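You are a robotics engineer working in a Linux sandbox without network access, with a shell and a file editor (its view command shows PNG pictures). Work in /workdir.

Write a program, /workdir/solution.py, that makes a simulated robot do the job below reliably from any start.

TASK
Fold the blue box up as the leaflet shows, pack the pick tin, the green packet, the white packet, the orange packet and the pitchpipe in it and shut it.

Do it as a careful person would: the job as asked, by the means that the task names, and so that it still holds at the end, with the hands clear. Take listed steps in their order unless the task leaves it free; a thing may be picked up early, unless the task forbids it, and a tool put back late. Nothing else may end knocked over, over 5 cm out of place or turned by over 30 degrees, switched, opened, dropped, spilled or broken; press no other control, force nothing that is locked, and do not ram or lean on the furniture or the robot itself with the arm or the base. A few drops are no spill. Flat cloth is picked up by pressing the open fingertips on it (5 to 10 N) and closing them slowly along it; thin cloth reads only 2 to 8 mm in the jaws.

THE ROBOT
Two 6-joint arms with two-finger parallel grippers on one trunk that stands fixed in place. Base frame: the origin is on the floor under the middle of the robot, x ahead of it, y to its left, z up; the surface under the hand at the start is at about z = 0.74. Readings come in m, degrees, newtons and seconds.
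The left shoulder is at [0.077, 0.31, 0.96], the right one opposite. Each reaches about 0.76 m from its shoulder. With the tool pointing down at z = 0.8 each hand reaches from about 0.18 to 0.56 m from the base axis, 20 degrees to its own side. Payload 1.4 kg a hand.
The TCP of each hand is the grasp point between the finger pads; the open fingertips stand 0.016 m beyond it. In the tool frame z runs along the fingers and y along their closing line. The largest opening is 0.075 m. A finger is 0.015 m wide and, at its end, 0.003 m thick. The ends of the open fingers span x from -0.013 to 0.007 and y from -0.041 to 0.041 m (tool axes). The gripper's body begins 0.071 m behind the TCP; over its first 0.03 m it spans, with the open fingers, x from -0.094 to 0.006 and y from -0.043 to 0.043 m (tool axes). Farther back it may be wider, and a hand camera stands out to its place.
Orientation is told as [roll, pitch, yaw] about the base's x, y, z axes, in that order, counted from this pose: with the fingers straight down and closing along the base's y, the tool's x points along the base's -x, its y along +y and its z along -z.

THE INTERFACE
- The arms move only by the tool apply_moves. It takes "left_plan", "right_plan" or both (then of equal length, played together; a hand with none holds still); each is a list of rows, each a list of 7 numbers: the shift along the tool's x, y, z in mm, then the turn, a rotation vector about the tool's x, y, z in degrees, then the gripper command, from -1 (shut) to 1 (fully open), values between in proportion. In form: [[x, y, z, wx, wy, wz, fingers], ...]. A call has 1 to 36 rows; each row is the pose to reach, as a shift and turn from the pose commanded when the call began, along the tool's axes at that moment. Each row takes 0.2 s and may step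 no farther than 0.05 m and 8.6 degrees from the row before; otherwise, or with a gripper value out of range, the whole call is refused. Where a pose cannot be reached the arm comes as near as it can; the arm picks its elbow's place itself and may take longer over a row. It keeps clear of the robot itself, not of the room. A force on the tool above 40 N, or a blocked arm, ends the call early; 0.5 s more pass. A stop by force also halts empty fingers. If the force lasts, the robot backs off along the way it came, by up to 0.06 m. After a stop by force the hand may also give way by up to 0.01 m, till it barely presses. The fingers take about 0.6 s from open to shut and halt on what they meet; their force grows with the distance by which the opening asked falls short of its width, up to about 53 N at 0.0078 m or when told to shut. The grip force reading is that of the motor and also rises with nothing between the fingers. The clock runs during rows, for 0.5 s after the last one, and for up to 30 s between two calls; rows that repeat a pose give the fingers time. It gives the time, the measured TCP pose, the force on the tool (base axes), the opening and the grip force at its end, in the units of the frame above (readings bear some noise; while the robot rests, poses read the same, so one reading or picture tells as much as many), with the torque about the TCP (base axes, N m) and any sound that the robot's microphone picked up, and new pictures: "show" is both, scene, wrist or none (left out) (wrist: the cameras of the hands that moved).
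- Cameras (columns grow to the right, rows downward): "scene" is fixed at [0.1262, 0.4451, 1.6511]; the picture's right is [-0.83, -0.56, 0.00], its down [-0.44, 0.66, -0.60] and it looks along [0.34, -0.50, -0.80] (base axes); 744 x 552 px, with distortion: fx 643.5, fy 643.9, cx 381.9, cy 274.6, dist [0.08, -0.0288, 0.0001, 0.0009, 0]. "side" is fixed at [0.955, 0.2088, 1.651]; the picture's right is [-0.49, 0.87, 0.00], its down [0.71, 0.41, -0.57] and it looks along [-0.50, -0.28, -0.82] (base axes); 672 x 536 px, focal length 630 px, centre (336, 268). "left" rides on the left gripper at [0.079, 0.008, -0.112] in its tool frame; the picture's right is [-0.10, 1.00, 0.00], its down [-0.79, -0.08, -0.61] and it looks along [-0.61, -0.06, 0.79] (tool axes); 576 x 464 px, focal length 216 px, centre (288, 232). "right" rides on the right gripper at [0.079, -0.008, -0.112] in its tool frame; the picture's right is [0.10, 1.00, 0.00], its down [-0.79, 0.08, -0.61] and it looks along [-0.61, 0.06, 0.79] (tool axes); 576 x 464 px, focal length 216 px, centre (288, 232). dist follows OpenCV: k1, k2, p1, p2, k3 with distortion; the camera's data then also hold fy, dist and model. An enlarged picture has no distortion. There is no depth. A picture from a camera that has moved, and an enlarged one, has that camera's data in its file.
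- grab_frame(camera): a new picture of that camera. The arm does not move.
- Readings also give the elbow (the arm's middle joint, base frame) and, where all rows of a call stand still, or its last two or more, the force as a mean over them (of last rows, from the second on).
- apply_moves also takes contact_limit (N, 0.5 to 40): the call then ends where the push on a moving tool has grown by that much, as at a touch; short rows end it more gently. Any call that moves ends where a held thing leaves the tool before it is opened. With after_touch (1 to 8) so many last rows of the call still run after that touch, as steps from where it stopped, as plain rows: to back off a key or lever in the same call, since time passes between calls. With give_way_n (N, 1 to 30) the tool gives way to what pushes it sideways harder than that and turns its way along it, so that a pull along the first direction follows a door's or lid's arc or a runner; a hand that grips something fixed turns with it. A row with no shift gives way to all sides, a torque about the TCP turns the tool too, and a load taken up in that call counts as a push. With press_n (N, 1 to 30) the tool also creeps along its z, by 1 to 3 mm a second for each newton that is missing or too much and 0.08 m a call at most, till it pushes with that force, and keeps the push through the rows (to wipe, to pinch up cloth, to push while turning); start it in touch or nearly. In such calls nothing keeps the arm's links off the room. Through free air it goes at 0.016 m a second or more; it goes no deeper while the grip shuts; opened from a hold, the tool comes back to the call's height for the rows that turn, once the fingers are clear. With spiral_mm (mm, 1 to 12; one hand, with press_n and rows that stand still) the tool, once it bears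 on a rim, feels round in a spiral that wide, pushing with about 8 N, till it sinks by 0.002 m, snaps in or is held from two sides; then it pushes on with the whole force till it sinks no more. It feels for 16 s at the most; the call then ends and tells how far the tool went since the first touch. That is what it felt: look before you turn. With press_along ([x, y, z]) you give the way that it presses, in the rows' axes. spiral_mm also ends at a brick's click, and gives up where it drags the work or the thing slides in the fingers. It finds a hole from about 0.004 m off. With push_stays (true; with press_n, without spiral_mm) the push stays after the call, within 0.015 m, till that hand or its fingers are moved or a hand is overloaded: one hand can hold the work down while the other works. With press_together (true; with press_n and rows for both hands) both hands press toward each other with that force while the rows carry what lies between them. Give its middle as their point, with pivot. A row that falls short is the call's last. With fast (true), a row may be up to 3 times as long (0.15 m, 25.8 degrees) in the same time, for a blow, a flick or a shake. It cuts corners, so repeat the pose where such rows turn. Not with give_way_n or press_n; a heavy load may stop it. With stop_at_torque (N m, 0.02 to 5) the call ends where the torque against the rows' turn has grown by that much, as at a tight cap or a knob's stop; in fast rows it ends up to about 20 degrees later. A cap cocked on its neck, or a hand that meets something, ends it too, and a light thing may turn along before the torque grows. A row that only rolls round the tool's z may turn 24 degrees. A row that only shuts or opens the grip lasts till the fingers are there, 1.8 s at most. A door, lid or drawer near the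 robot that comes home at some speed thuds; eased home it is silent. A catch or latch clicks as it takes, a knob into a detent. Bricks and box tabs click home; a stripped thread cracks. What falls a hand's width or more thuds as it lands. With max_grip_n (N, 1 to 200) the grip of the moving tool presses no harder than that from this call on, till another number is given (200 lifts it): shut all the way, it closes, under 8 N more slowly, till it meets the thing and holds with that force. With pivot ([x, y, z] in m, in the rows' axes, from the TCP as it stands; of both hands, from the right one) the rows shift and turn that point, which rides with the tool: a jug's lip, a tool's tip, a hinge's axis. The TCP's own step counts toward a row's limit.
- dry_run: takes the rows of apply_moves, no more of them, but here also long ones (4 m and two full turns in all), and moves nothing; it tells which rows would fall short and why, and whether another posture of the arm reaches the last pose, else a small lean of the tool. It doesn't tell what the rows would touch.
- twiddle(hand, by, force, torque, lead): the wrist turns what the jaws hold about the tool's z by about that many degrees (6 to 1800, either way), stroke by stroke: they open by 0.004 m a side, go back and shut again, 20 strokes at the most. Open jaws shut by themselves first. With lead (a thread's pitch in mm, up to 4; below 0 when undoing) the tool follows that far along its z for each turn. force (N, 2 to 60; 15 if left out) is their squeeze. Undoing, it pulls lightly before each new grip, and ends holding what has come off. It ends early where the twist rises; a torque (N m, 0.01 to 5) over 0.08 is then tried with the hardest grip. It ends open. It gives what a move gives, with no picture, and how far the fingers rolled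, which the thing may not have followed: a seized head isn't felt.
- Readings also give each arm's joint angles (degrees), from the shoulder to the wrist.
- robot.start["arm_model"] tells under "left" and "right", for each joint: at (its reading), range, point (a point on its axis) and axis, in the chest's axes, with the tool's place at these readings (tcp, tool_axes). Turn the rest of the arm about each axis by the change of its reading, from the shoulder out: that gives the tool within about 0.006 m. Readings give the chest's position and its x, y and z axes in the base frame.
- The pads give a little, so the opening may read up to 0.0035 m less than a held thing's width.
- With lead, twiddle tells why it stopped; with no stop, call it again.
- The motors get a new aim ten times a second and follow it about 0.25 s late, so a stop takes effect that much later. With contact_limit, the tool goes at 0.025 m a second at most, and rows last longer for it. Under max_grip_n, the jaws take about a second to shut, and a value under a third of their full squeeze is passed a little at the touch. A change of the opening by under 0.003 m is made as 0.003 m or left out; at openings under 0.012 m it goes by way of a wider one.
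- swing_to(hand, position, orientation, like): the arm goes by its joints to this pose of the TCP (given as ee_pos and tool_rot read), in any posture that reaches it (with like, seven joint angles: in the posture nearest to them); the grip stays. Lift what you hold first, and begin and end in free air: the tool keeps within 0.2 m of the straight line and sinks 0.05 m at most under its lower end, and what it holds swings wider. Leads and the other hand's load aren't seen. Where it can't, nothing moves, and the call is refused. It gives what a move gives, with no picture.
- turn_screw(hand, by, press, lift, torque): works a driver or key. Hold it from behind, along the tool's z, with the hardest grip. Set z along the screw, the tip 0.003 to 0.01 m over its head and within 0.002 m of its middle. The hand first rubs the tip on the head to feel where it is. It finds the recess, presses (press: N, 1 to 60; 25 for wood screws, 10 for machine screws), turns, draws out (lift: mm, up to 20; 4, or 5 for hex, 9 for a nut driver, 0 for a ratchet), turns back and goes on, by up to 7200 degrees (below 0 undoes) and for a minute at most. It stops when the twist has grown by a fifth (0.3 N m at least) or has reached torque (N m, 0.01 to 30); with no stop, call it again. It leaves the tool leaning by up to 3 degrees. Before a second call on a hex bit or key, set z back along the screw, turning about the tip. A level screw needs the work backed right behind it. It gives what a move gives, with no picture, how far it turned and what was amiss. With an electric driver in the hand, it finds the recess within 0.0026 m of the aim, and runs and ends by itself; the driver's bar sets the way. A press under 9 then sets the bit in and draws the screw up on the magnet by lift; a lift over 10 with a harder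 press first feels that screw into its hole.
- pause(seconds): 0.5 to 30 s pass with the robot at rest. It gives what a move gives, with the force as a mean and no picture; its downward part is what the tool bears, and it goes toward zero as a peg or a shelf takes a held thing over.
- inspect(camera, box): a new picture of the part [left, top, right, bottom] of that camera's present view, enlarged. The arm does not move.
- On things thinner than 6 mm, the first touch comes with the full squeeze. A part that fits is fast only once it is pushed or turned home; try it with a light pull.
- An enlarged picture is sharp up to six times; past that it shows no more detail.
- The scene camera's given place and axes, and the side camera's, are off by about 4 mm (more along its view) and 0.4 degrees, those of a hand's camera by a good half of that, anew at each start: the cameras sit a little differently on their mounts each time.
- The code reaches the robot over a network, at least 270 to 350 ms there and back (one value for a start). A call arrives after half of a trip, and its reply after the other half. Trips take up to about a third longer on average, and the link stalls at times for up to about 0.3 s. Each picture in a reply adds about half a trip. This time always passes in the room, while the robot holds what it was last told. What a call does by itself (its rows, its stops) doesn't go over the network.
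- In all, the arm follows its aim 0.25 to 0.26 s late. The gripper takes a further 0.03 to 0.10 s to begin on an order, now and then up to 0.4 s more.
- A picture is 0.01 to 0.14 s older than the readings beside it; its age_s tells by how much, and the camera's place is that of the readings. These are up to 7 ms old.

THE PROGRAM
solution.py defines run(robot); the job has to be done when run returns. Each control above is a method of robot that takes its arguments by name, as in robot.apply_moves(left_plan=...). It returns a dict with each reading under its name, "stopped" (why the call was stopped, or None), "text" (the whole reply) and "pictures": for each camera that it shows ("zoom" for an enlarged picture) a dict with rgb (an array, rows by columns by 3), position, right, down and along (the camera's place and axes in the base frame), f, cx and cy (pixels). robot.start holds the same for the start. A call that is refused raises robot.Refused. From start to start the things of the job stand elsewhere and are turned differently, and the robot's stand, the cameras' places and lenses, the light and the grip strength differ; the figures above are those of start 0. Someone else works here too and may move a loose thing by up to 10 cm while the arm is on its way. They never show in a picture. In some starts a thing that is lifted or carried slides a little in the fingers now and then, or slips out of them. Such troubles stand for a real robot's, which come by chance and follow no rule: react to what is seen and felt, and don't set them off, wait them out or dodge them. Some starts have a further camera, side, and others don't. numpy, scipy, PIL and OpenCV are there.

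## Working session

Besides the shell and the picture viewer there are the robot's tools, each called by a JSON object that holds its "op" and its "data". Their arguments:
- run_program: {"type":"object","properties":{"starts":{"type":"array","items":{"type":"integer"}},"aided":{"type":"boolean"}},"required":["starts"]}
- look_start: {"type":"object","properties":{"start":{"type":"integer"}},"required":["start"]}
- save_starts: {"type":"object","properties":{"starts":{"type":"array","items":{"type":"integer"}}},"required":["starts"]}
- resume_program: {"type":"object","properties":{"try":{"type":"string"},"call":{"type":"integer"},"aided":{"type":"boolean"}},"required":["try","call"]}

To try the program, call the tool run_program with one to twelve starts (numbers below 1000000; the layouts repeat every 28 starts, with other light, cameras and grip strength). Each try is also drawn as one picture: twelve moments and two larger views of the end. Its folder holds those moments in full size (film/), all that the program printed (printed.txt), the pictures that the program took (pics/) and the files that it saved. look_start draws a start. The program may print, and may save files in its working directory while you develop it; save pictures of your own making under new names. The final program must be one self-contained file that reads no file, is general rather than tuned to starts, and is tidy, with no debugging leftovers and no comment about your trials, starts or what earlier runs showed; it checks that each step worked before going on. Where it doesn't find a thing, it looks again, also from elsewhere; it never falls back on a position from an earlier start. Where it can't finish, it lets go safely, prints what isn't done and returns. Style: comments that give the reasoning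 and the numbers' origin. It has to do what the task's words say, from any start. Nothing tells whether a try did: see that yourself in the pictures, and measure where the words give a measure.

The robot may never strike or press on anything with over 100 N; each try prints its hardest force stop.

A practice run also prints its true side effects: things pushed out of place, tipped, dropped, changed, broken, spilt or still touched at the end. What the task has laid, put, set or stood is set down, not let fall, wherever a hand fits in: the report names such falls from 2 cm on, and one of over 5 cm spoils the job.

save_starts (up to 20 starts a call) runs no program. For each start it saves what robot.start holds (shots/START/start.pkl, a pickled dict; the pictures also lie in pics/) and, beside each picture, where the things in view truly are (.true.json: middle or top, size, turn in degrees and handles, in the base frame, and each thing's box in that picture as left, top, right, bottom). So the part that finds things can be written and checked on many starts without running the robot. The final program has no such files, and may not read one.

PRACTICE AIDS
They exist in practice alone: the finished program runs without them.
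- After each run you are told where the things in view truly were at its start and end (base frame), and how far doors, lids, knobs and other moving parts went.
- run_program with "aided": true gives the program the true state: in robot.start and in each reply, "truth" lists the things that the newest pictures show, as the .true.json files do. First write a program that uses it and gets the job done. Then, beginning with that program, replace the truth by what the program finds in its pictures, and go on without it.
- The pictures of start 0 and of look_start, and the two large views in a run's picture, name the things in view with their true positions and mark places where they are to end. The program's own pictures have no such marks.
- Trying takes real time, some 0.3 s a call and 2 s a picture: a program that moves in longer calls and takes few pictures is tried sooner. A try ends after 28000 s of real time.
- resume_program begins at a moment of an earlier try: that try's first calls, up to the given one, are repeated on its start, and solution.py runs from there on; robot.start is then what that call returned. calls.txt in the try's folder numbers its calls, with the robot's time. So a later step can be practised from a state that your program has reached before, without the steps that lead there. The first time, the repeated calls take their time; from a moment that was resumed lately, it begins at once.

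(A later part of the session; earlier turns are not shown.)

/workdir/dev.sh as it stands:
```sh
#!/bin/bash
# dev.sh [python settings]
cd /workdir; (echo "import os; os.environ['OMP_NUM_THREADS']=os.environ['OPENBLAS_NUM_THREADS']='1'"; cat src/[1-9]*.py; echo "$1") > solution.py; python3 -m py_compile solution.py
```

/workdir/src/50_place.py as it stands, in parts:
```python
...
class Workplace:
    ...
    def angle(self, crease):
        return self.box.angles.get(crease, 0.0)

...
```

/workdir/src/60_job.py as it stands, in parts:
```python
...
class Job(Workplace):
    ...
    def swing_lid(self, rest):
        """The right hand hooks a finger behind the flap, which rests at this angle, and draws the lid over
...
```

```bash
cd /workdir && cat src/50_place.py
```

```text
# --------------------------------------------------------------------------- the workplace

# What stands around the table, as blocks in the frame at its front right corner (m), measured in
# views from above and made 8 mm larger for the error of that frame.
ROOM = [((0, 0, -0.05), (0.8, 0.7, -0.005)),  # the table itself, which the tips may come close to
        ((-0.1, -0.2, -0.7), (1, 0, 1)),  # the wall
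        ((0.03, 0.715, -0.7), (1, 1.5, 0.115)),  # the bench
        ((0.137, 0.67, 0.105), (0.193, 0.97, 0.195)),  # the brush that overhangs the bench
        ((0.53, 0.1, 0), (0.8, 0.65, 0.3))]  # the leaflet
# Where the fingers come down beside the flat blank, for its sides and for the lid's wings.
LANES = {'side': rectangle(-20, 45, -165, 165) * MM, 'wing': rectangle(95, 155, -165, 165) * MM}
# Where the flat blank is pressed to drag it: on its ears. A larger panel would spread the push,
# and with it the table's friction, so widely that the fingers slip when they turn the blank.
PRESS_POINTS = np.array([(x, y, CARD + 2) for x in (-96, 93) for y in (-109, 109)])
# How a thing is taken: the tip stands in `frame`, which lies under the thing's middle, and `rim`
# holds points around the thing's underside in that frame.
Grip = collections.namedtuple('Grip', 'hand tip frame rim')


def distance_map(plan, outlines):
    """For each cell of a plan, how far it is from the nearest outline (m)."""
    return cv2.distanceTransform(np.uint8(plan.draw(outlines) < 0.3), cv2.DIST_L2, 5) * plan.cell


class Workplace:
    """What is known of the table, the box and the things, and the moves that all steps share."""

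    def __init__(self, robot):
        self.hands = Hands(robot)
        self.eyes = Eyes(robot, self.hands)
        self.table = self.box = None
        # Out to the left, an arm is out of the fixed cameras' way wherever they hang.
        self.parked = {'left': Tip((100, 540, 995), yaw=50), 'right': Tip((260, -270, 1000), yaw=25)}
        self.station = None  # the frame at which the box is to lie for the present step
        self.doubts = {}  # for each crease that has been worked since the last look: its range
        self.places = {}  # the frames of the things
        self.laid = collections.Counter()  # how often each of those in the box has been put there
        self.packed = set()  # those that are done with

    def move_box(self, box):
        """Note where the box is, and with it what has been put in."""
        for thing in self.laid.keys() & self.places.keys():
            self.places[thing] = box.frame @ inverse(self.box.frame) @ self.places[thing]
        self.box = box

    # ---- moving

    def blocks(self, without=None):
        return ([(self.table, *block) for block in ROOM] + self.box.blocks()
                + [thing.block(frame) for thing, frame in self.places.items() if thing != without])

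    def go(self, step=30, turn=8, dwell=0.0, grip=None, holding=False, frame=None, **ways):
        self.hands.go(self.box.frame if frame is None else frame, ways, step, turn, dwell, grip, holding)

    def travel(self, frame=None, **goals):
        self.hands.travel(self.box.frame if frame is None else frame, goals, self.blocks())

    def travel_alone(self, frame=None, **goals):
        """Travel, and park a hand that has no goal where it is out of the way and of the picture."""
        frame = self.box.frame if frame is None else frame
        self.travel(frame, **{h: goals.get(h) or self.parked[h].but(carry=inverse(frame)) for h in HANDS})

    def approach(self, **goals):
        """Bring the hands over their work, and see that nothing has been moved meanwhile."""
        before = self.box.frame
        self.travel_alone(**goals)
        if self.look() and self.things_on(self.work_area()) or self.misplaced(0.7):
            raise Trouble('something has been moved')
        if gap(before, self.box.frame)[0] > 0.008:
            self.travel(**goals)

    def bear(self, frame, tips, force):
        """Press shut fingers on the flat card, and learn from it how high they truly are."""
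        self.go(frame=frame, step=10, **{h: [tip.shifted(0, 0, 14), tip, tip.pressing(force)]
                                         for h, tip in tips.items()})
        for hand in tips:
            self.eyes.feel(hand, TABLE + CARD * MM)

    def let_go(self):
        """Open the jaws a little where they are, and take the hands up."""
        for hand in HANDS:
            with contextlib.suppress(Trouble):
                self.hands.grip(hand, min(OPEN, self.hands.width(hand) + 30))
        self.hands.rise(TABLE + 0.2)

    def until(self, what, done, attempt, tries=7):
        """Repeat an attempt until the pictures show that it has worked."""
        for _ in range(tries):
            if done():
                return
            try:
                self.settle()
                attempt()
            except Trouble as trouble:
                print(f'Could not {what} ({trouble}); looking again.')
                self.let_go()
            self.look(step_back=True)
        if not done():
            raise Trouble(f'could not {what}')

    # ---- looking

    def angle(self, crease):
        return self.box.angles.get(crease, 0.0)

    def expect(self, creases):
        """Note what a move should do to some creases: (likely, least, most) for each."""
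        for name, (likely, *span) in creases.items():
            self.box, self.doubts[name] = creased(self.box, name, likely), span

    def over_blank(self):
        """A frame at the flat blank's middle, or as near to it as the hands reach."""
        middle = apply(self.box.frame, [0.058, 0, 0])
        return on_table(min(middle[0], 0.5), middle[1], heading(self.table))

    def tour(self):
        """Views of the blank from postures like those of the work, spread over each joint's range."""
        views, frame = self.eyes.views(()), self.over_blank()
        for (x, y, z), (nod, tilt), yaw, aside in (((-140, 150, 170), (12, 0), -25, 0),
                                                   ((-190, 112, 75), (-3, 8), -80, 0),
                                                   ((-70, 110, 75), (-12, 25), -35, -60),
                                                   ((40, 130, 90), (-28, 15), 0, 0),
                                                   ((-110, 140, 100), (0, 10), 15, -50),
                                                   ((-50, 70, 80), (-15, 20), -10, 90)):
            tips = {h: Tip((x, s * y + aside, z), (nod, s * tilt), s * yaw) for h, s in SIGN.items()}
            if not all(self.has_room(h, [(tip, frame)], 0.015, ease=45) for h, tip in tips.items()):
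                continue
            try:
                self.travel(frame, **tips)
            except Trouble:
                continue  # the other views are enough
            views += [self.eyes.view(hand) for hand in HANDS]
        return views + self.eyes.views(())

    def survey(self):
        """Find the table, the blank and the things, and learn the errors of cameras and joints."""
        for hands in ((), ['right'], HANDS):
            self.hands.rise(1.04)
            self.hands.travel(np.eye(4), self.parked, [])
            views = self.eyes.views(hands)
            self.table = find_table(views)
            self.box = find_box(views, Box(on_table(0.45, 0), {}), 0.35, 180)
            views = self.tour()
            self.eyes.forget()
            self.box = self.eyes.fit(views, self.box, {}, (25, 18, 12, 8, 5, 3, 2), learn=True)
            # Had the blank been moved meanwhile, the hands' views before and after would not all agree.
            agrees = {view: (seen := agreement([view], self.box))[1] > 0.7 * seen[0] - 20 for view in views}
            if all(agrees[view] for view in views if view.camera in HANDS):
                break
        else:
            raise Trouble('could not find the flat blue box')
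        if not any(agrees[view] for view in views if view.camera == 'side'):
            self.eyes.fixed = ['scene']  # there is no side camera, or something stands in its way
        self.table = find_table(views)
        # The right hand parks as near to the wall as it may, which leaves the left one most room.
        self.parked['right'] = self.parked['right'].shifted(0, min(0, self.table[1, 3] / MM + 435), 0)
        for thing in THINGS:
            self.find(thing, views, least=0.8)
        tips = {h: Tip((-25, s * 62, CARD + 2), (-18, s * 16)) for h, s in SIGN.items()}
        frame = self.over_blank()
        if self.reach_for_box(tips, frame):
            self.bear(frame, tips, 14)
            self.bear(frame, tips, 6)
            self.go(frame=frame, **{h: [tip.shifted(0, 0, 60)] for h, tip in tips.items()})

    def look(self, step_back=False):
        """Bring the box's place and creases up to date, if need be also from other places. Tells
        whether one of the things has been moved."""
        def fits(box, share):
            in_view, met = agreement(views, box)
            return met > max(60, share * in_view)

        def guesses():
            """As expected; or moved; or moved, and with the last folds sprung back or not made."""
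            yield self.box
            for share in (1, 0.6, 0) if self.doubts else (1,):
                sprung = {name: max(low, share * self.angle(name)) for name, (low, _) in self.doubts.items()}
                yield find_box(views, self.box.folded(sprung), 0.15, 45)

        for x, y, z in ((0, 0, 0), (-60, 170, 170), (-110, 120, 220)):
            if z and step_back:
                self.travel(**{h: Tip((x, s * y, z), yaw=-s * 35) for h, s in SIGN.items()})
            views = self.eyes.views([h for h in HANDS if z or self.hands.tip(h)[2, 3] < 0.98])
            tracked = (self.eyes.track(views, guess, self.doubts) for guess in guesses())
            if box := next((box for box in tracked if fits(box, 0.65)), None):
                break
        else:
            raise Trouble('the box is not to be seen as it should be')
        if fits(box, 0.8):
            box = self.eyes.fit(views, box, {n: 3 for n, a in box.angles.items() if a > 3}, (4, 2), learn=True)
        self.move_box(box)
        self.doubts = {}
        return any([self.has_moved(thing, views) for thing in list(self.places) if thing not in self.packed])

    def ground(self, thing, points):
        """The height at which a thing would lie at these points; nan beside the table's top."""
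        height = np.where(self.on_top(points), TABLE, np.nan)
        for name, t in self.box.poses().items():
            if t[2, 2] > 0.9:
                local = apply(inverse(t), points)
                rise = (CARD * MM - local[..., 2]) / t[2, 2]
                over = inside(PANELS[name].outline, local[..., :2] + rise[..., None] * t[2, :2])
                height = np.where(over, points[..., 2] + rise, height)
        for other in self.packed - {thing}:  # it may have slipped and fallen on one of these
            over = inside(apply(self.places[other], other.footprint())[:, :2], points[..., :2])
            height = np.where(over, self.places[other][2, 3] + other.size[2] * MM, height)
        return height

    def on_top(self, points, margin=0.0):
        """Which points lie on the table, this far within its edges and short of the leaflet."""
        x, y = np.moveaxis(apply(inverse(self.table), points)[..., :2], -1, 0)
        return (x > margin) & (x < 0.52 - margin) & (y > margin) & (y < 0.71 - margin)

    def find(self, thing, views, span=None, close=False, least=0.55):
        """Seek a thing within `span` of where it was, or else all over the table. In full view it
        scores 0.83 to 0.95; a corner of an arm scores under 0.5, one of the leaflet up to 0.77."""
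        middle = self.places[thing][:3, 3] if span else apply(self.table, [0.26, 0.35, 0])
        ground = functools.partial(self.ground, thing)
        frame = find_thing(views, thing, middle, span or 0.45, ground, close, least)
        if frame is None:
            return False
        # Its two ends look alike, so it is taken to have turned the shorter way.
        before = heading(self.places.get(thing, frame))
        turn = 0 if thing.round else wrap(heading(frame) - before, 180)
        self.places[thing] = pose(frame[:3, 3], rot_z(before + turn))
        return True

    def has_moved(self, thing, views):
        """Whether a thing is found elsewhere, after a picture has shown bare wood in its place. Views
        flatter than 37 degrees don't count: their errors are drawn out far along the table."""
        def shows_wood(view):  # and not the bench or the brush's bristles, which have the same hue
            sight = np.linspace([*before[:3, 3], 0.01], [*view.pose[:3, 3], 0.01], 60)
            return (distances([(self.table, *block) for block in ROOM[1:]], sight).min() > 0
                    and sample(view.shows('wood'), view.project(core)).mean() > 0.5)

        before = self.places[thing]
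        views = [v for v in views if v.joints is None or unit(v.pose[:3, 3] - before[:3, 3])[2] > 0.6]
        core = apply(before, thing.footprint(-8) + [0, 0, thing.size[2] * MM])[None]
        if (not any(map(shows_wood, views))
                or fit_thing(views, thing, before[:3, 3], 0.008, [heading(before)])[1].max() > 0.6):
            return False
        if self.find(thing, views, 0.13) and gap(before, self.places[thing])[0] > 0.025:
            return True
        self.places[thing] = before  # so little is within the errors, and left to the close look
        return False

    def locate(self, thing, hand):
        """Look at a thing from where the hand is; if it is not there, look all over the table."""
        if thing in self.places:
            views = self.look_in(hand) if self.in_box(thing) else self.eyes.views([hand])
            if any(self.find(thing, views, span, close=True) for span in (0.02, 0.15)):
                return
        views = self.look_in(hand)
        for x, y, yaw, least in ((0.1, 0.16, -20, 0.8), (0.08, 0.2, 15, 0.8), (0.22, 0.17, 0, 0.6)):
            self.travel(self.table, **{h: Tip((x / MM, (0.35 + s * y) / MM, 190), (5, 0), s * yaw)
                                       for h, s in SIGN.items()})
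            views += self.eyes.views(HANDS)
            if self.find(thing, views, close=True, least=least):
                return
        raise Trouble(f'the {thing.name} is not to be seen')

    def look_in(self, hand):
        """Views with a hand's camera right above the box's floor, where no wall hides anything."""
        self.travel_alone(**{hand: Tip((28, SIGN[hand] * 8, 88), (5, SIGN[hand] * 5), width=OPEN)})
        for _ in range(3):
            views = self.eyes.views([hand])
            box = self.eyes.track(views, self.box, {})
            in_view, met = agreement(views[-1:], box)
            if met > 0.4 * in_view:  # else the hand was not quite where it was read
                self.move_box(box)
                break
        return views

    # ---- moving the things
< truncated lines 277-293 >
...in[h].points[0] - frame[:3, 3]))
        for offset, turn, hand, nod in itertools.product(offsets, turns, hands, nods):
            across, start = thing.size[abs(wrap(turn, 180)) < 45], frame @ pose(axes=rot_z(turn))
            width = min(across + play + abs(wrap(turn, 90)), OPEN)
            # The lowest corner of the fingers stays 4 mm off the table.
            tip = Tip((offset, 0, 4 + 6 * abs(math.sin(math.radians(nod)))), (nod, 0), 0, width)
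            if self.has_room(hand, [(tip, start), (tip.shifted(0, 0, 50), start)], margin, thing):
                yield Grip(hand, tip, start, thing.footprint() @ rot_z(turn))

    def lift_for(self, thing, grip, end):
        """How high a thing has to be lifted (mm) to take the grip's frame to `end`: a little, or
        over the box's walls. None if the hand can't do it."""
        hand, tip, start, rim = grip
        down = tip.but(width=np.ptp(rim[:, 1]) / MM + 8).shifted(0, 0, 2)
        if gap(start, end)[1] > 120 or not self.has_room(hand, [(down, end)], -0.001, thing):
            return None
        frames = [blend(end, start, k / 12) for k in range(13)]
        for lift in (15, 26, 57):
            underside = np.vstack([apply(frame, rim + [0, 0, (lift + 4) * MM]) for frame in frames])
            way = [(down.shifted(0, 0, max(50, lift + 15)), end)]
            way += [(down.shifted(0, 0, lift), frame) for frame in frames]
            if (distances(self.blocks(thing), np.insert(underside, 3, 0, axis=1)).min() > 0.009
                    and self.has_room(hand, way, 0.005, thing)):
                return lift
        return None

    def still_there(self, thing, hand, tip, frame):
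        """Measure a thing from above a tip, and tell whether it lies about where it was thought to.
        The camera of a hand that leans hangs low, so such a hand stays higher if there is room."""
        before, above = self.places[thing], tip.shifted(0, 0, 50)
        higher = above.shifted(0, 0, 2.5 * max(0, np.linalg.norm(tip.lean) - 26))
        self.travel_alone(frame, **{hand: higher if self.has_room(hand, [(higher, frame)], 0.01) else above})
        self.locate(thing, hand)
        shift, turn = gap(before, self.places[thing])
        return shift < 0.012 and turn < 15

    def carry(self, thing, grip, end, lift):
        """Take a thing and set it down with the grip's frame at `end`. Nothing is taken where a
        closer look shows it elsewhere."""
        hand, tip, start, _ = grip
        before = self.places[thing]
        if not self.still_there(thing, hand, tip, start):
            return
        start = self.places[thing] @ inverse(before) @ start
        self.travel_alone(start, **{hand: tip.shifted(0, 0, 40)})
        self.go(frame=start, step=15, dwell=0.2, **{hand: [tip]})
        self.hands.grip(hand, 0, 25)
        across = self.hands.width(hand)
        if not 10 < across < tip.width - 5:
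            raise Trouble(f'the jaws did not close on the {thing.name}')
        held = tip.but(width=across, squeeze=True)
        try:
            self.go(frame=start, step=20, holding=True, **{hand: [held.shifted(0, 0, lift)]})
            self.go(frame=end, step=25, holding=True, **{hand: [held.shifted(0, 0, lift)]})
        except Slipped:
            self.places[thing] = on_table(*self.hands.tip(hand)[:2, 3])  # the first place to look
            raise
        except Trouble as trouble:
            print(f'The {thing.name} is put back ({trouble}).')
            end = start
            self.go(frame=end, step=20, holding=True, **{hand: [held.shifted(0, 0, lift)]})
        self.places[thing] = end @ inverse(start) @ self.places[thing]
        self.go(frame=end, step=12, dwell=0.2, holding=True,
                **{hand: [held.shifted(0, 0, 8), held.pressing(2)]})
        self.hands.opening[hand] = across + 8
        free = tip.but(width=across + 8)
        self.go(frame=end, dwell=0.4, grip=200, **{hand: [free]})
        self.go(frame=end, step=15, **{hand: [free.shifted(0, 0, 20), free.shifted(0, 0, max(50, lift + 15))]})
        self.locate(thing, hand)

    def extent(self, thing):
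        """The low and the high corner of a thing in the box's frame (mm)."""
        rim = apply(inverse(self.box.frame) @ self.places[thing], thing.footprint())[:, :2] / MM
        return np.array([rim.min(0), rim.max(0)])

    def in_box(self, thing, slack=14.0):
        """Whether a thing lies within the free part of the floor, or at most this far (mm) beyond it."""
        low, high = self.extent(thing) - FREE_FLOOR
        return max(*-low, high[0] - 5, high[1]) < slack  # the back ears give way by 5 mm

    def free_spots(self, thing, keep_out, near):
        """The 25 points next to `near` that leave a thing 20 mm clear of `keep_out` and the others."""
        plan = Plan(self.places[thing][:3, 3], 0.3, 0.005)
        radius = np.linalg.norm(thing.footprint(), axis=1).max()
        others = [apply(frame, t.footprint()) for t, frame in self.places.items() if t != thing]
        good = self.on_top(plan.points, 0.065) & (distance_map(plan, others + keep_out) > radius + 0.02)
        spots = plan.points[::4, ::4][good[::4, ::4]]
        return spots[np.argsort(np.linalg.norm(spots - near, axis=1))[:25]]

    def shift_thing(self, thing, goals):
        """Move a thing to the first of these frames that a hand can take it to. The pads also hold
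        it when they meet its faces 30 degrees askew, which helps in tight places."""
        here, goals = self.places[thing], list(itertools.islice(goals, 16))
        turns = [0, 180, 90, 270] + [k + skew for skew in (15, -15, 30, -30) for k in (0, 180)]
        grips = self.grips(thing, here, turns, (-18, -8, -28, -38, -48, 5, 18))
        for grip, goal in ((grip, goal) for grip in grips for goal in goals):
            end = goal @ inverse(here) @ grip.frame
            if lift := self.lift_for(thing, grip, end):
                self.carry(thing, grip, end, lift)
                return True
        return False

    def move_thing(self, thing, spots):
        """Move a thing, turned as it is, to the first of these spots that it can be brought to. Where
        no grip fits, as under the brush or far away, it is raked."""
        here = self.places[thing]
        if self.shift_thing(thing, (pose(spot, here[:3, :3]) for spot in spots)):
            return True
        start, rim = pose(here[:3, 3]), thing.footprint() @ here[:3, :3].T + [0, 0, 0.012]
        for spot in spots[:8]:
            frames, way = [blend(start, pose(spot), k / 6) for k in range(7)], unit(spot - start[:3, 3])
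            swept = np.vstack([apply(frame, rim) for frame in frames[1:]])
            if distances(self.blocks(thing), np.insert(swept, 3, 0, axis=1)).min() < 0.004:
                continue
            for slant, bearing, hand, yaw in itertools.product((15, 30, 45), (0, 45, -45, 90, -90), HANDS,
                                                               (0, 30, -30, 60, -60, 90, -90)):
                tip = Tip((0, 0, thing.size[2] + 2), slant * (rot_z(bearing) @ way)[:2], yaw)
                poses = [(tip.shifted(0, 0, 14), start), (tip.shifted(0, 0, 50), frames[-1])]
                if self.has_room(hand, poses + [(tip.pressing(8), frame) for frame in frames], 0.008, thing):
                    self.rake(thing, hand, tip, frames[-1])
                    return True
        return False

    def rake(self, thing, hand, tip, end):
        """Press a leaning fingertip on a thing and slide it to this frame. The hand comes by the same
        way, just above the thing, so that it passes under what overhangs the table."""
        if not self.still_there(thing, hand, tip, end):
            return
        start = pose(self.places[thing][:3, 3])
        pulling = tip.pressing(8, 3 * unit(end[:3, 3] - start[:3, 3])[:2])
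        self.go(frame=end, **{hand: [tip.shifted(0, 0, 14)]})
        self.go(frame=start, step=20, **{hand: [tip.shifted(0, 0, 14)]})
        self.go(frame=start, step=6, **{hand: [tip, tip.pressing(8)]})
        self.places[thing] = end @ inverse(start) @ self.places[thing]
        self.go(frame=end, step=12, **{hand: [pulling, tip.pressing(8), tip, tip.shifted(0, 0, 50)]})
        self.locate(thing, hand)

    def things_on(self, outlines):
        """The things outside the box that lie within 8 mm of these outlines."""
        def touches(thing, frame):
            plan = Plan(frame[:3, 3], 0.06, 0.002)
            return (plan.draw([apply(frame, thing.footprint(8))]) * plan.draw(outlines)).max() > 0.5

        return [t for t, frame in self.places.items() if not self.in_box(t) and touches(t, frame)]

    def make_room(self, keep_out):
        for _ in range(3):
            for thing in self.things_on(keep_out):
                self.move_thing(thing, self.free_spots(thing, keep_out, self.places[thing][:3, 3]))

    # ---- moving the box

    def nodded(self, hand, tip, end):
        """The tip, nodded just enough for the hand to follow the box to this frame, or None."""
        def follows(tip, frame):
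            return (all(self.hands.posture(hand, tip.pressing(force), frame) is not None for force in (0, 14))
                    and self.has_room(hand, [(tip.shifted(0, 0, 40), frame)], 0.005))

        for nod in (*range(-10, -52, -8), 4):
            tip = tip.but(lean=(rot_z(tip.yaw) @ [nod, 0, 0])[:2])
            if all(follows(tip, blend(self.box.frame, end, share)) for share in (0, 1, 0.5)):
                return tip
        return None

    def reach_for_box(self, tips, frame=None):
        """Bring hands over the box. Tells whether all is still where it was."""
        before = self.box.frame
        self.travel_alone(frame, **{h: tip.shifted(0, 0, 55) for h, tip in tips.items()})
        return not self.look() and gap(before, self.box.frame)[0] < 0.012

    def drag(self, end):
        """Press on the flat blank with both hands and take it along: the fingers grip card (0.75)
        better than the table does (0.55). That friction holds the soft arms back, so each pulls by
        about as much, and aims ahead by what it still lags. Before the fingers lift, their aims
        are brought back to where they are."""
        def lag(hand):
            return (tips[hand].place - apply(inverse(end), self.hands.tip(hand)[:3, 3]) / MM)[:2]

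        def at_most(vector, limit):
            return vector * limit / max(limit, np.linalg.norm(vector))

        def presser(hand, point):
            x, y, _ = point - apply(inverse(halfway), self.hands.chain[hand].points[0]) / MM
            return self.nodded(hand, Tip(point, yaw=math.degrees(math.atan2(y, x))), end)

        def awkwardness(pair):  # the hands like to be side by side, and near to the robot
            left, right = apply(halfway, np.array(pair) * MM)
            return unit(right - left)[1] + max(left[0], right[0])

        def crowding(tips):
            states = [{h: np.r_[self.hands.posture(h, tip, frame), 0] for h, tip in tips.items()}
                      for frame in (self.box.frame, halfway, end)]
            return -min(self.hands.clearance(state, []).min() for state in states)

        halfway = blend(self.box.frame, end, 0.5)
        choices = ({hand: presser(hand, point) for hand, point in zip(HANDS, pair)}
                   for pair in sorted(itertools.permutations(PRESS_POINTS, 2), key=awkwardness)[:6])
        _, tips = first_free((crowding(tips) if all(tips.values()) else 1, tips) for tips in choices)
        if not all(tips.values()):
            raise Trouble('the hands do not reach the blank')
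        if not self.reach_for_box(tips):
            return
        self.bear(self.box.frame, tips, 12)
        back, self.box = inverse(end) @ self.box.frame, Box(end, self.box.angles)
        pull, ahead = {h: at_most(lag(h), 5.5) for h in HANDS}, {h: np.zeros(2) for h in HANDS}
        self.go(**{h: [tip.but(carry=back).pressing(12, pull[h])] for h, tip in tips.items()})
        for _ in range(3):
            self.go(step=15, turn=5, **{h: [tip.shifted(*ahead[h], 0).pressing(12, pull[h])]
                                        for h, tip in tips.items()})
            if all(np.linalg.norm(lag(h)) < 3 for h in HANDS):
                break
            ahead = {h: at_most(ahead[h] + lag(h), 15) for h in HANDS}
        tips = {h: tip.shifted(*-lag(h), 0) for h, tip in tips.items()}
        self.go(**{h: [tip.pressing(12), tip, tip.shifted(0, 0, 8), tip.shifted(0, 0, 70)]
                   for h, tip in tips.items()})

    def tow(self, end):
        """Pinch a standing side and lead the box over the table by it."""
        for hand in HANDS[::-1]:
            pinch = self.nodded(hand, Tip((0, SIGN[hand] * 90, 18), width=44), end)
            if pinch and self.angle(hand + ' side') > 55:
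                break
        else:
            raise Trouble('no hand reaches a side of the box')
        if not self.reach_for_box({hand: pinch}):
            return
        shut = pinch.but(width=0).shifted(0, -SIGN[hand] * 3.5, 0)
        self.go(step=15, dwell=0.4, **{hand: [pinch, shut]})
        self.move_box(Box(end, self.box.angles))
        self.go(step=15, turn=5, dwell=0.4, holding=True, **{hand: [shut.shifted(0, 0, 1)]})
        self.go(**{hand: [pinch, pinch.shifted(0, 0, 55)]})

    def misplaced(self, strictness=1.0):
        shift, turn = gap(self.box.frame, self.station)
        closing = self.angle('lid') > 20  # then no hand can get at a side, so it is left where it is
        return not closing and max(shift / 0.022, turn / 8) * strictness > 1

    def settle(self):
        """Bring the box to its station, and the things out of its way."""
        strictness = 1.0
        for stroke in range(9):
            if not self.misplaced(strictness):
                self.make_room(self.work_area())
                return
            strictness = 2.0 if stroke < 4 else 1.1
            # It is turned about a point near the blank's middle, where it sweeps least table.
            pivot = pose((0.05, 0, 0))
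            start, goal = self.box.frame @ pivot, self.station @ pivot
            strokes = math.ceil(gap(start, goal)[1] / 50 + 0.01)
            way = [blend(start, goal, k / (10 * strokes)) @ inverse(pivot) for k in range(10 * strokes + 1)]
            self.make_room([o for frame in way for o in Box(frame, self.box.angles).outlines()]
                           + self.work_area())
            standing = max(self.angle(h + ' side') for h in HANDS) > 55
            (self.tow if standing else self.drag)(way[10])
            self.look(step_back=True)
        raise Trouble('the box does not come to its place')

    def work_area(self):
        """The part of the table that the box and the fingers need at the station."""
        outlines = Box(self.station, self.box.angles).outlines()
        return outlines + [apply(self.station, lane) for panel, lane in LANES.items()
                           if min(self.angle(f'{h} {panel}') for h in HANDS) < 60]
```

```bash
cd /workdir && sed -n 262,345p src/60_job.py; cat exp/x45.py; cat /tmp/x.py; cp old/final_a.py solution.py
```

```text
    # ---- 6 and 7: the back wall, the flap and the wings

    def crease_back(self):
        self.until('crease the back wall', lambda: self.angle('back') > 28 and self.angle('floor') < 8,
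                   self.roll_tray)

    def roll_tray(self):
        """The back wall lies flat between the floor and the lid, out of any finger's reach. So the
        tray is taken by its right side and stood on that wall, which makes the same fold. It is
        then put down nearer to the robot, where the hands reach the lid."""
        def about_crease(tilt, back=0.0, lift=1.0):
            return pose((-back * MM, 0, lift * MM)) @ tipped(tilt)

        tilt = self.angle('floor') if self.angle('floor') > 8 else 0.0
        pinch = Tip((22, -86.5, 13), (-50, 0), carry=about_crease(tilt, lift=0))
        self.approach(right=pinch.but(width=30).shifted(0, 0, 70))
        self.go(right=[pinch.but(width=30).shifted(0, 0, 4)])
        self.go(step=8, dwell=0.4, right=[pinch.but(width=16), pinch.but(width=8), pinch])

        edge = apply(self.table, [0, 0.355, 0])[0]
        self.station = on_table(max(0.35, edge + 0.08), self.lane() - 0.005, -5)
        # Upright, the hand leans 40 degrees outward and reaches only to x = 0.32, so the tray slides
        # toward the robot as it rolls; its crease stays 25 mm or more within the table's edge.
        slide = (self.station[0, 3] + 0.0715 - max(0.31, edge + 0.025)) / MM
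        self.box = Box(self.station, self.box.angles)
        self.expect({'floor': (0, 0, 60), 'back': (38, 0, 60)})

        def rolled(tilt, lift=1.0):
            return pinch.but(carry=about_crease(tilt, slide * max(0, tilt - 8) / 82, lift))

        self.go(step=20, holding=True, right=[rolled(max(tilt, 8), 3)])
        self.go(step=15, turn=6, dwell=DWELL, holding=True,
                right=[rolled(t) for t in (20, 30, 45, 60, 75, 90) if t > tilt])
        self.go(step=15, turn=6, holding=True,
                right=[rolled(75), rolled(60, 2), rolled(45, 3), rolled(20, 3), rolled(0, 2), rolled(0, 0)])
        free = pinch.but(width=24, carry=pose())
        self.go(right=[free, free.but(lean=(-35, 0)).shifted(0, 0, 20),
                       free.but(lean=(-20, 0)).shifted(0, 0, 70)])

    def fold_flap(self):
        def attempt():
            self.crease_back()
            self.fork_flap()

        self.until('fold the flap', lambda: self.angle('flap') > 40 and self.angle('back') < 20, attempt)

    def fork_flap(self):
        """The raised lid is taken between the open jaws, one finger behind the flap and one on the
        lid's face. They shut as they lay the lid back, which folds the flap and flattens the back
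        wall again, so that the wings can be pressed against the table."""
        def fork(back, nod, width, inward=25, force=0, pull=0):
            a = math.radians(back)
            return Tip(on_panel('lid', {'back': back}, 251.5 - inward, -35, -CARD), (nod, -8), 90, width, 1,
                       (force * math.sin(a) - pull, 0, -force * math.cos(a)))

        def closing(back, nod, force=0):
            # The flap's end (38.4 mm from its crease) stays at the depth on the outer finger at
            # which it was caught, as it won't slide there.
            slope = math.radians(back + nod)
            share = min(1, (depth - 25 * math.sin(slope)) / 38.4)
            return fork(back, nod, max(25, 38.4 * math.sqrt(1 - share ** 2) + 25 * math.cos(slope) - 4),
                        force=force, pull=4)

        holder = Tip((-18, 25, CARD), (-22, 4), -10, 60)
        self.approach(left=holder.shifted(0, 0, 80),
                      right=fork(self.angle('back'), -17, 72, 29).shifted(-12, 0, 45))
        self.hold('left', holder, 20)
        back = self.angle('back')
        depth = 63 * math.sin(math.radians(back - 17))
        self.expect({'back': (10, 0, 45), 'flap': (60, 0, 85)})
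        self.go(right=[fork(back, -17, 72, 29)])
        self.go(step=8, right=[closing(back, -17)])
        self.go(step=8, right=[closing(0.7 * back + 3.6, -20, 1),
                               closing(0.4 * back + 7.2, -24, 2), closing(12, -31, 3)])
        self.go(step=8, dwell=DWELL, right=[fork(10, -34, 8, 8, 2, 7)])
        self.go(step=15, right=[fork(11, -28, 50, 15), fork(22, -25, 50, 15),
                                fork(22, -25, 50, 15).shifted(-20, 0, 50)])
        self.go(left=[holder.shifted(0, 0, 20), holder.shifted(0, 0, 60), holder.shifted(0, 60, 75)])

    def fold_wings(self):
        def attempt():
            if on_panel(panel, self.box.angles, 192, SIGN[side] * 120.3, 0)[2] < 6:
                self.prise(panel, (192, SIGN[side] * 120.3), (0, SIGN[side]), nod=-24)
            else:

def run(robot):
    global LOG,MODEL
    LOG=open('log.txt','w'); T=Tap(robot); S=pickle.load(open('/workdir/runs/110_start511/state_509_911.30.pkl','rb'))
    T.start.update({k:v for k,v in S['model'].items() if k not in T.start}); T.start.setdefault('pictures',{})
    MODEL={k:T.start[k] for k in('arm_model','chest position','chest axes')}
    J=T.job=DevJob(T); H=J.hands
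    J.eyes.errors,J.eyes.covariance,J.eyes.fixed=S['errors'],S['cov'],S['fixed']; H.offset={h:J.eyes.errors[h,'joints'] for h in HANDS}; J.table,J.station=S['table'],S['station']
    J.parked['right']=J.parked['right'].but(place=S['parked']); T.bias=S['bias']; T.n=560; J.packed=set(THINGS)
    say=lambda *a:(LOG.write('>> '+' '.join(map(str,a))+'\n'),LOG.flush()); globals()['print']=say
    J.box=Box(*S['box'])
    for h in HANDS: H.aim[h]=H.aim[h]@pose((0.1,0,0)); H.confirm_aim(h)
    T.grab_frame(camera='side')
    J.box=Box(T.box()@pose(-T.bias/1000),{**J.box.angles,'back':8,'lid':5}); J.doubts={'back':(0,60),'lid':(0,60)}
    J.look()
    send=Hands.send
    def fine(s,rows,grip):
        if not caller().startswith(('swing_lid','fine','lay_lid')) or not FINE or len(rows)>1: return send(s,rows,grip)
        n=len(next(iter(rows.values())))
        for k in range(0,n,4):
            send(s,{h:r[k:k+4] for h,r in rows.items()},grip)
            if 'right' in rows: T.grab_frame(camera='side'); T.grab_frame(camera='right'); LOG.write(f"    {[(ab(k),round(T.seen.get(k,0))) for k in ('back','lid','flap','left wing','right wing')]}\n")
    Hands.send=fine
    try: BODY(J)
    except Trouble as e: say('NOT DONE',e)
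    sys.stdout.write('end\n')
FINE=True
def BODY(J): J.swing_lid(np.clip(J.angle('flap'),52,68))
FINE=False
def BODY(J): J.places={}; J.shut()
```

```bash
cd /workdir && cat > /tmp/x.py <<'EOF'
FINE=True
def BODY(J): J.swing_lid(np.clip(J.angle('flap'),52,68))
EOF
./dev.sh "$(cat exp/x45.py /tmp/x.py)"; cat tools/sheet.py | head -30; sed -n 275,295p src/50_place.py; cat src/20_box.py | sed -n 1,75p
```

```text
import sys
from PIL import Image,ImageDraw
run=sys.argv[1]; cols=int(sys.argv[2]); W=1800//cols; names=sys.argv[3:]
import glob,os
box=eval(os.environ.get('BOX','None'))
ims=[]
for n in names:
    f=glob.glob(f'/workdir/runs/{run}/pics/{int(n):03d}_*.png')[0]; i=Image.open(f).convert('RGB')
    if box and ('scene' in f or 'side' in f): i=i.crop(box)
    i=i.resize((W,W*i.height//i.width),Image.LANCZOS); ImageDraw.Draw(i).text((4,4),os.path.basename(f),fill=(255,255,0)); ims.append(i)
H=max(i.height for i in ims); o=Image.new('RGB',(W*cols,H*((len(ims)+cols-1)//cols)))
for k,i in enumerate(ims): o.paste(i,(k%cols*W,k//cols*H))
o.save('/workdir/v/a.png')

    # ---- moving the things

    def has_room(self, hand, tips, margin, without=None, ease=0):
        """Whether a hand reaches all these (tip, frame) with this much room, while the other is parked."""
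        blocks, other = self.blocks(without), OTHER[hand]
        parked = {other: np.r_[self.hands.needed_posture(other, self.parked[other], np.eye(4), 45), 0]}
        for tip, frame in tips:
            q = self.hands.posture(hand, tip, frame, ease)
            if q is None or self.hands.clearance({hand: np.r_[q, tip.width], **parked}, blocks).min() < margin:
                return False
        return True

    def grips(self, thing, frame, turns, nods):
        """The ways to take a thing that lies at this frame, with the hand turned and nodding so. In the
        box, where room is short and places are known to 2 mm, the jaws open less and may be off its middle."""
        tight = np.abs(apply(inverse(self.box.frame), frame[:3, 3])).max() < 0.07
        play, margin, offsets = (10, -0.001, (0, 5, -5, 10, -10)) if tight else (18, 0.004, (0,))
        hands = sorted(HANDS, key=lambda h: np.linalg.norm(self.hands.chain[h].points[0] - frame[:3, 3]))
        for offset, turn, hand, nod in itertools.product(offsets, turns, hands, nods):
            across, start = thing.size[abs(wrap(turn, 180)) < 45], frame @ pose(axes=rot_z(turn))


# --------------------------------------------------------------------------- the box

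# The blank in its own frame, in mm, measured in rectified close-ups: the origin is on the table
# under the floor's middle, x points to the lid, y to the left. The creases lie in the middle of
# the card's thickness. A panel is (parent, point on its crease, the crease's direction, outline);
# a positive angle lifts it off the table. The floor's own angle is its tilt about the back crease.
CARD = 3.0
Panel = collections.namedtuple('Panel', 'parent point axis outline')


def make_panels():
    def both_halves(half):
        return half + [(x, -y) for x, y in reversed(half)]

    panels = {
        'floor': (None, (71.5, 0), (0, 1), both_halves([(-71.5, 86.5), (71.5, 86.5)])),
        'front': ('floor', (-71.5, 0), (0, 1), both_halves([(-118.6, 87.5), (-71.5, 87.5)])),
        'top': ('front', (-118.6, 0), (0, 1), both_halves([(-125.3, 83.4), (-118.6, 83.4)])),
        'inner': ('top', (-125.3, 0), (0, 1), both_halves(
            [(-170.7, 29), (-173.7, 31), (-173.7, 63), (-170.7, 65), (-170.7, 80.4), (-125.3, 83.2)])),
        'back': ('floor', (71.5, 0), (0, -1), both_halves([(71.5, 86.5), (119, 86.5)])),
        'lid': ('back', (119, 0), (0, -1), both_halves([(119, 81.8), (251.5, 81.8)])),
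        'flap': ('lid', (251.5, 0), (0, -1), both_halves([(251.5, 76.5), (289.9, 65)])),
    }
    for side, s in (('left', 1), ('right', -1)):
        def mirrored(points):
            return [(x, s * y) for x, y in points][::s]

        panels[side + ' side'] = ('floor', (0, s * 86.5), (s, 0), mirrored(
            [(-69, 86.5), (-69, 133.2), (69, 133.2), (69, 86.5)]))
        panels[side + ' front ear'] = (side + ' side', (-68, 0), (0, 1), mirrored(
            [(-128.4, 89.4), (-128.4, 121), (-108.3, 131.4), (-68, 131.4), (-68, 89.4)]))
        panels[side + ' back ear'] = (side + ' side', (68, 0), (0, -1), mirrored(
            [(68, 89.4), (68, 131.4), (103, 131.4), (122.4, 121), (122.4, 89.4)]))
        panels[side + ' wing'] = ('lid', (0, s * 81.8), (s, 0), mirrored(
            [(125, 81.8), (126.8, 90.3), (131.6, 97.4), (140.2, 104.8), (151.6, 112.4),
             (167.5, 120.3), (229.4, 120.3), (244.3, 81.8)]))
    return {name: Panel(parent, np.array([*point, CARD / 2]) * MM, np.array([*axis, 0.0]),
                        np.array(outline, float) * MM)
            for name, (parent, point, axis, outline) in panels.items()}


PANELS = make_panels()
SLOTS = [np.array([(-67, s * 29), (-62.8, s * 29), (-62.8, s * 66), (-67, s * 66)])[::s] * MM
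         for s in (1, -1)]


def panel_poses(angles):
    """For each panel, the motion from its place in the flat blank to its folded place."""
    poses = {}
    for name, (parent, point, axis, _) in PANELS.items():
        poses[name] = poses.get(parent, np.eye(4)) @ turn_about(point, axis, angles.get(name, 0.0))
    return poses


def carried_by(name):
    """A panel and all those that hang on it."""
    return [name] + [n for child, panel in PANELS.items() if panel.parent == name
                     for n in carried_by(child)]


def on_panel(name, angles, x, y, off):
    """Where the blank's point (x, y) goes, taken `off` out from the panel's outer face (mm)."""
    return apply(panel_poses(angles)[name], np.array([x, y, -off]) * MM) / MM


def inside(outline, xy):
    """Which points lie within an outline (crossing count)."""
    a, b = outline, np.roll(outline, -1, 0)
    x, y = xy[..., 0, None], xy[..., 1, None]
    crossing = a[:, 0] + (y - a[:, 1]) * (b[:, 0] - a[:, 0]) / (b[:, 1] - a[:, 1] + 1e-12)
    return (((a[:, 1] > y) != (b[:, 1] > y)) & (x < crossing)).sum(-1) % 2 == 1
```

{"op": "resume_program", "data": {"try": "109_start511", "call": 560, "aided": true}}

```text
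start 511: the program ran to its end; ended at 1070 s after 47 calls; force stops 0; side effects: none; picture: runs/114_start511/film.png
truly, at the start (base frame, m): blue box middle [0.404, -0.213, 0.741], turned -75.0 degrees; pick tin middle [0.314, -0.007, 0.748], turned -144.0 degrees; blue box inside top [0.406, -0.213, 0.743], turned -75.0 degrees; green packet middle [0.399, -0.02, 0.749], turned -178.0 degrees; white packet middle [0.511, 0.041, 0.748], turned -38.0 degrees; orange packet middle [0.371, -0.473, 0.75], turned -128.0 degrees; pitchpipe middle [0.546, -0.389, 0.748], turned -28.0 degrees; hand brush middle [0.405, 0.285, 0.889], turned -88.0 degrees; blue box right front ear middle [0.339, -0.345, 0.741], turned to -0.0 degrees (shut 90.0, open 0.0); sponge middle [0.402, 0.575, 0.866]; blue box right side middle [0.433, -0.32, 0.741], turned to 0.0 degrees (shut 90.0, open 0.0); blue box wall top middle [0.286, -0.245, 0.741], turned to -0.0 degrees (shut 90.0, open 0.0); blue box front wall middle [0.312, -0.238, 0.741], turned to -0.0 degrees (shut 90.0, open 0.0); blue box inner wall middle [0.261, -0.252, 0.741], turned to -0.0 degrees (shut 90.0, open 0.0); sanding block middle [0.485, 0.575, 0.865], turned -84.0 degrees; maple blank middle [0.574, 0.47, 0.862], turned -90.0 degrees
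truly, at the end (base frame, m): blue box middle [0.351, -0.138, 0.741], turned -92.0 degrees; pick tin middle [0.388, -0.109, 0.751], turned -91.0 degrees; blue box inside top [0.352, -0.138, 0.743], turned -92.0 degrees; green packet middle [0.337, -0.256, 0.749], turned -179.0 degrees; white packet middle [0.328, -0.133, 0.751], turned -2.0 degrees; orange packet middle [0.322, -0.182, 0.753], turned 178.0 degrees; pitchpipe middle [0.385, -0.178, 0.751], turned -29.0 degrees; blue box wall top middle [0.282, -0.135, 0.789], turned to 90.1 degrees (shut 90.0, open 0.0); blue box left front ear middle [0.285, -0.077, 0.765], turned to 89.6 degrees (shut 90.0, open 0.0); blue box right front ear middle [0.28, -0.192, 0.765], turned to 89.6 degrees (shut 90.0, open 0.0); blue box inner wall middle [0.286, -0.135, 0.765], turned to 89.0 degrees (shut 90.0, open 0.0); blue box front wall middle [0.279, -0.135, 0.765], turned to 89.4 degrees (shut 90.0, open 0.0); blue box left side middle [0.354, -0.051, 0.765], turned to 89.2 degrees (shut 90.0, open 0.0); blue box right side middle [0.347, -0.224, 0.765], turned to 90.1 degrees (shut 90.0, open 0.0); blue box right back ear middle [0.417, -0.2, 0.765], turned to 89.5 degrees (shut 90.0, open 0.0); blue box left back ear middle [0.422, -0.08, 0.765], turned to 89.3 degrees (shut 90.0, open 0.0)
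truly, parts that move: blue box right front ear turns from 90 (shut) to 0 (open) degrees: -0 at the start, -0 to 89.6 on the way, 89.6 at the end; blue box right side turns from 90 (shut) to 0 (open) degrees: 0 at the start, 0 to 90.1 on the way, 90.1 at the end; blue box wall top turns from 90 (shut) to 0 (open) degrees: -0 at the start, -0 to 90.1 on the way, 90.1 at the end; blue box front wall turns from 90 (shut) to 0 (open) degrees: -0 at the start, -0 to 89.4 on the way, 89.4 at the end; blue box inner wall turns from 90 (shut) to 0 (open) degrees: -0 at the start, -0 to 89 on the way, 89 at the end; blue box left front ear turns from 90 (shut) to 0 (open) degrees: 89.6 at the start, 89.6 to 89.6 on the way, 89.6 at the end; blue box right lid wing turns from 90 (shut) to 0 (open) degrees: 91.2 at the start, 91.1 to 91.2 on the way, 91.1 at the end; blue box lid turns from 90 (shut) to 0 (open) degrees: 9.9 at the start, 9.9 to 49.2 on the way, 49.2 at the end
end
```

```bash
cd /workdir && cut -c1-230 runs/114_start511/log.txt; ls runs/114_start511/pics | tr '\n' ' '
```

```text
>> 561 RESYNC left confirm_aim:1055
>> 562 RESYNC right confirm_aim:1055
567 LOOK run:2369 4p 2.1s 851/770 e(-0,-1)-0.4 s(1,-1)3 back:5(0) lid:10(10) lbe:90(0) rs:91(0) rfe:88(0) rbe:90(0)
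568 fine:2372 l(-68,55,80)w0F(1,-2,-2) r(271,-35,112)w0F(-3,0,0) box(-0,-1,1)-0/0 lbe:89 
572 LOOK swing_lid:2154 4p 0.5s 868/804 e(-0,-1)-0.4 s(1,-1)3 rs:91(0) rfe:88(0) rbe:90(0)
573 fine:2372 l(-67,52,54)w0F(-1,0,8) r(273,-35,62)w0F(-6,-1,2) box(-0,-1,1)-0/0 
574 fine:2375 l(-67,52,54)w0F(0,1,7) r(246,-34,65)w0F(8,1,-2) box(-0,-1,1)-0/0 flap:94 lid:14 
    [('back', 0), ('lid', 14), ('flap', 94), ('lw', 98), ('rw', 91)]
577 fine:2375 l(-67,52,54)w0F(-1,0,8) r(221,-33,101)w0F(6,0,0) box(-0,-1,1)-0/0 flap:90 lid:22 
    [('back', 0), ('lid', 22), ('flap', 90), ('lw', 98), ('rw', 91)]
580 fine:2375 l(-67,52,54)w0F(-1,0,8) box(-0,-1,1)-0/0 flap:84 lid:30 
    [('back', 0), ('lid', 30), ('flap', 84), ('lw', 98), ('rw', 91)]
583 fine:2375 l(-67,52,54)w0F(0,1,8) box(-0,-1,1)-0/0 lid:41 
    [('back', 0), ('lid', 41), ('flap', 84), ('lw', 98), ('rw', 91)]
586 fine:2375 l(-67,52,54)w0F(0,1,8) box(-0,-1,1)-0/0 flap:90 lid:45 
    [('back', 0), ('lid', 45), ('flap', 90), ('lw', 98), ('rw', 91)]
589 fine:2375 l(-67,52,54)w0F(0,1,8) box(-0,-1,1)-0/0 lid:49 
    [('back', 0), ('lid', 49), ('flap', 90), ('lw', 98), ('rw', 91)]
592 fine:2375 l(-67,52,54)w0F(0,0,7) box(-0,-1,1)-0/0 rs:90 rbe:90 back:10 
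    [('back', 10), ('lid', 49), ('flap', 90), ('lw', 98), ('rw', 91)]
595 fine:2375 r(-38,-35,121)w0F(3,1,1) box(-0,-1,1)-0/0 
    [('back', 10), ('lid', 49), ('flap', 90), ('lw', 98), ('rw', 91)]
598 fine:2375 l(-72,65,59)w0F(0,-3,-3) box(-0,-2,1)-0/0 
599 fine:2375 l(-76,113,73)w0F(1,-3,-3) box(-0,-2,1)-0/0 
600 fine:2375 l(-77,124,76)w0F(1,-3,-3) box(-0,-2,1)-0/0 
601 fine:2375 r(-48,-34,111)w0F(2,0,1) box(-0,-2,1)-0/0 
    [('back', 10), ('lid', 49), ('flap', 90), ('lw', 98), ('rw', 91)]
607 LOOK swing_lid:2162 4p 19.2s 939/878 e(-0,-3)-0.1 s(1,-1)3 back:10(10) lid:16(49) flap:69(90)
>> NOT DONE the lid has not come along
614_right.json 614_right.png 617_side.json 617_side.png 618_side.json 618_side.png 619_scene.json 619_scene.png 620_left.json 620_left.png 621_right.json 621_right.png 623_side.json 623_side.png 624_scene.json 624_scene.png 625_left.json 625_left.png 626_right.json 626_right.png 629_side.json 629_side.png 630_right.json 630_right.png 632_side.json 632_side.png 633_right.json 633_right.png 635_side.json 635_side.png 636_right.json 636_right.png 638_side.json 638_side.png 639_right.json 639_right.png 641_side.json 641_side.png 642_right.json 642_right.png 644_side.json 644_side.png 645_right.json 645_right.png 647_side.json 647_side.png 648_right.json 648_right.png 650_side.json 650_side.png 651_right.json 651_right.png 656_side.json 656_side.png 657_right.json 657_right.png 658_side.json 658_side.png 659_scene.json 659_scene.png 660_left.json 660_left.png 661_right.json 661_right.png 
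```

```bash
cd /workdir && python3 tools/sheet.py 114_start511 4 629 632 635 638 641 644 647 650 630 633 636 639 642 645 648 651
```

```text
(no output)
```

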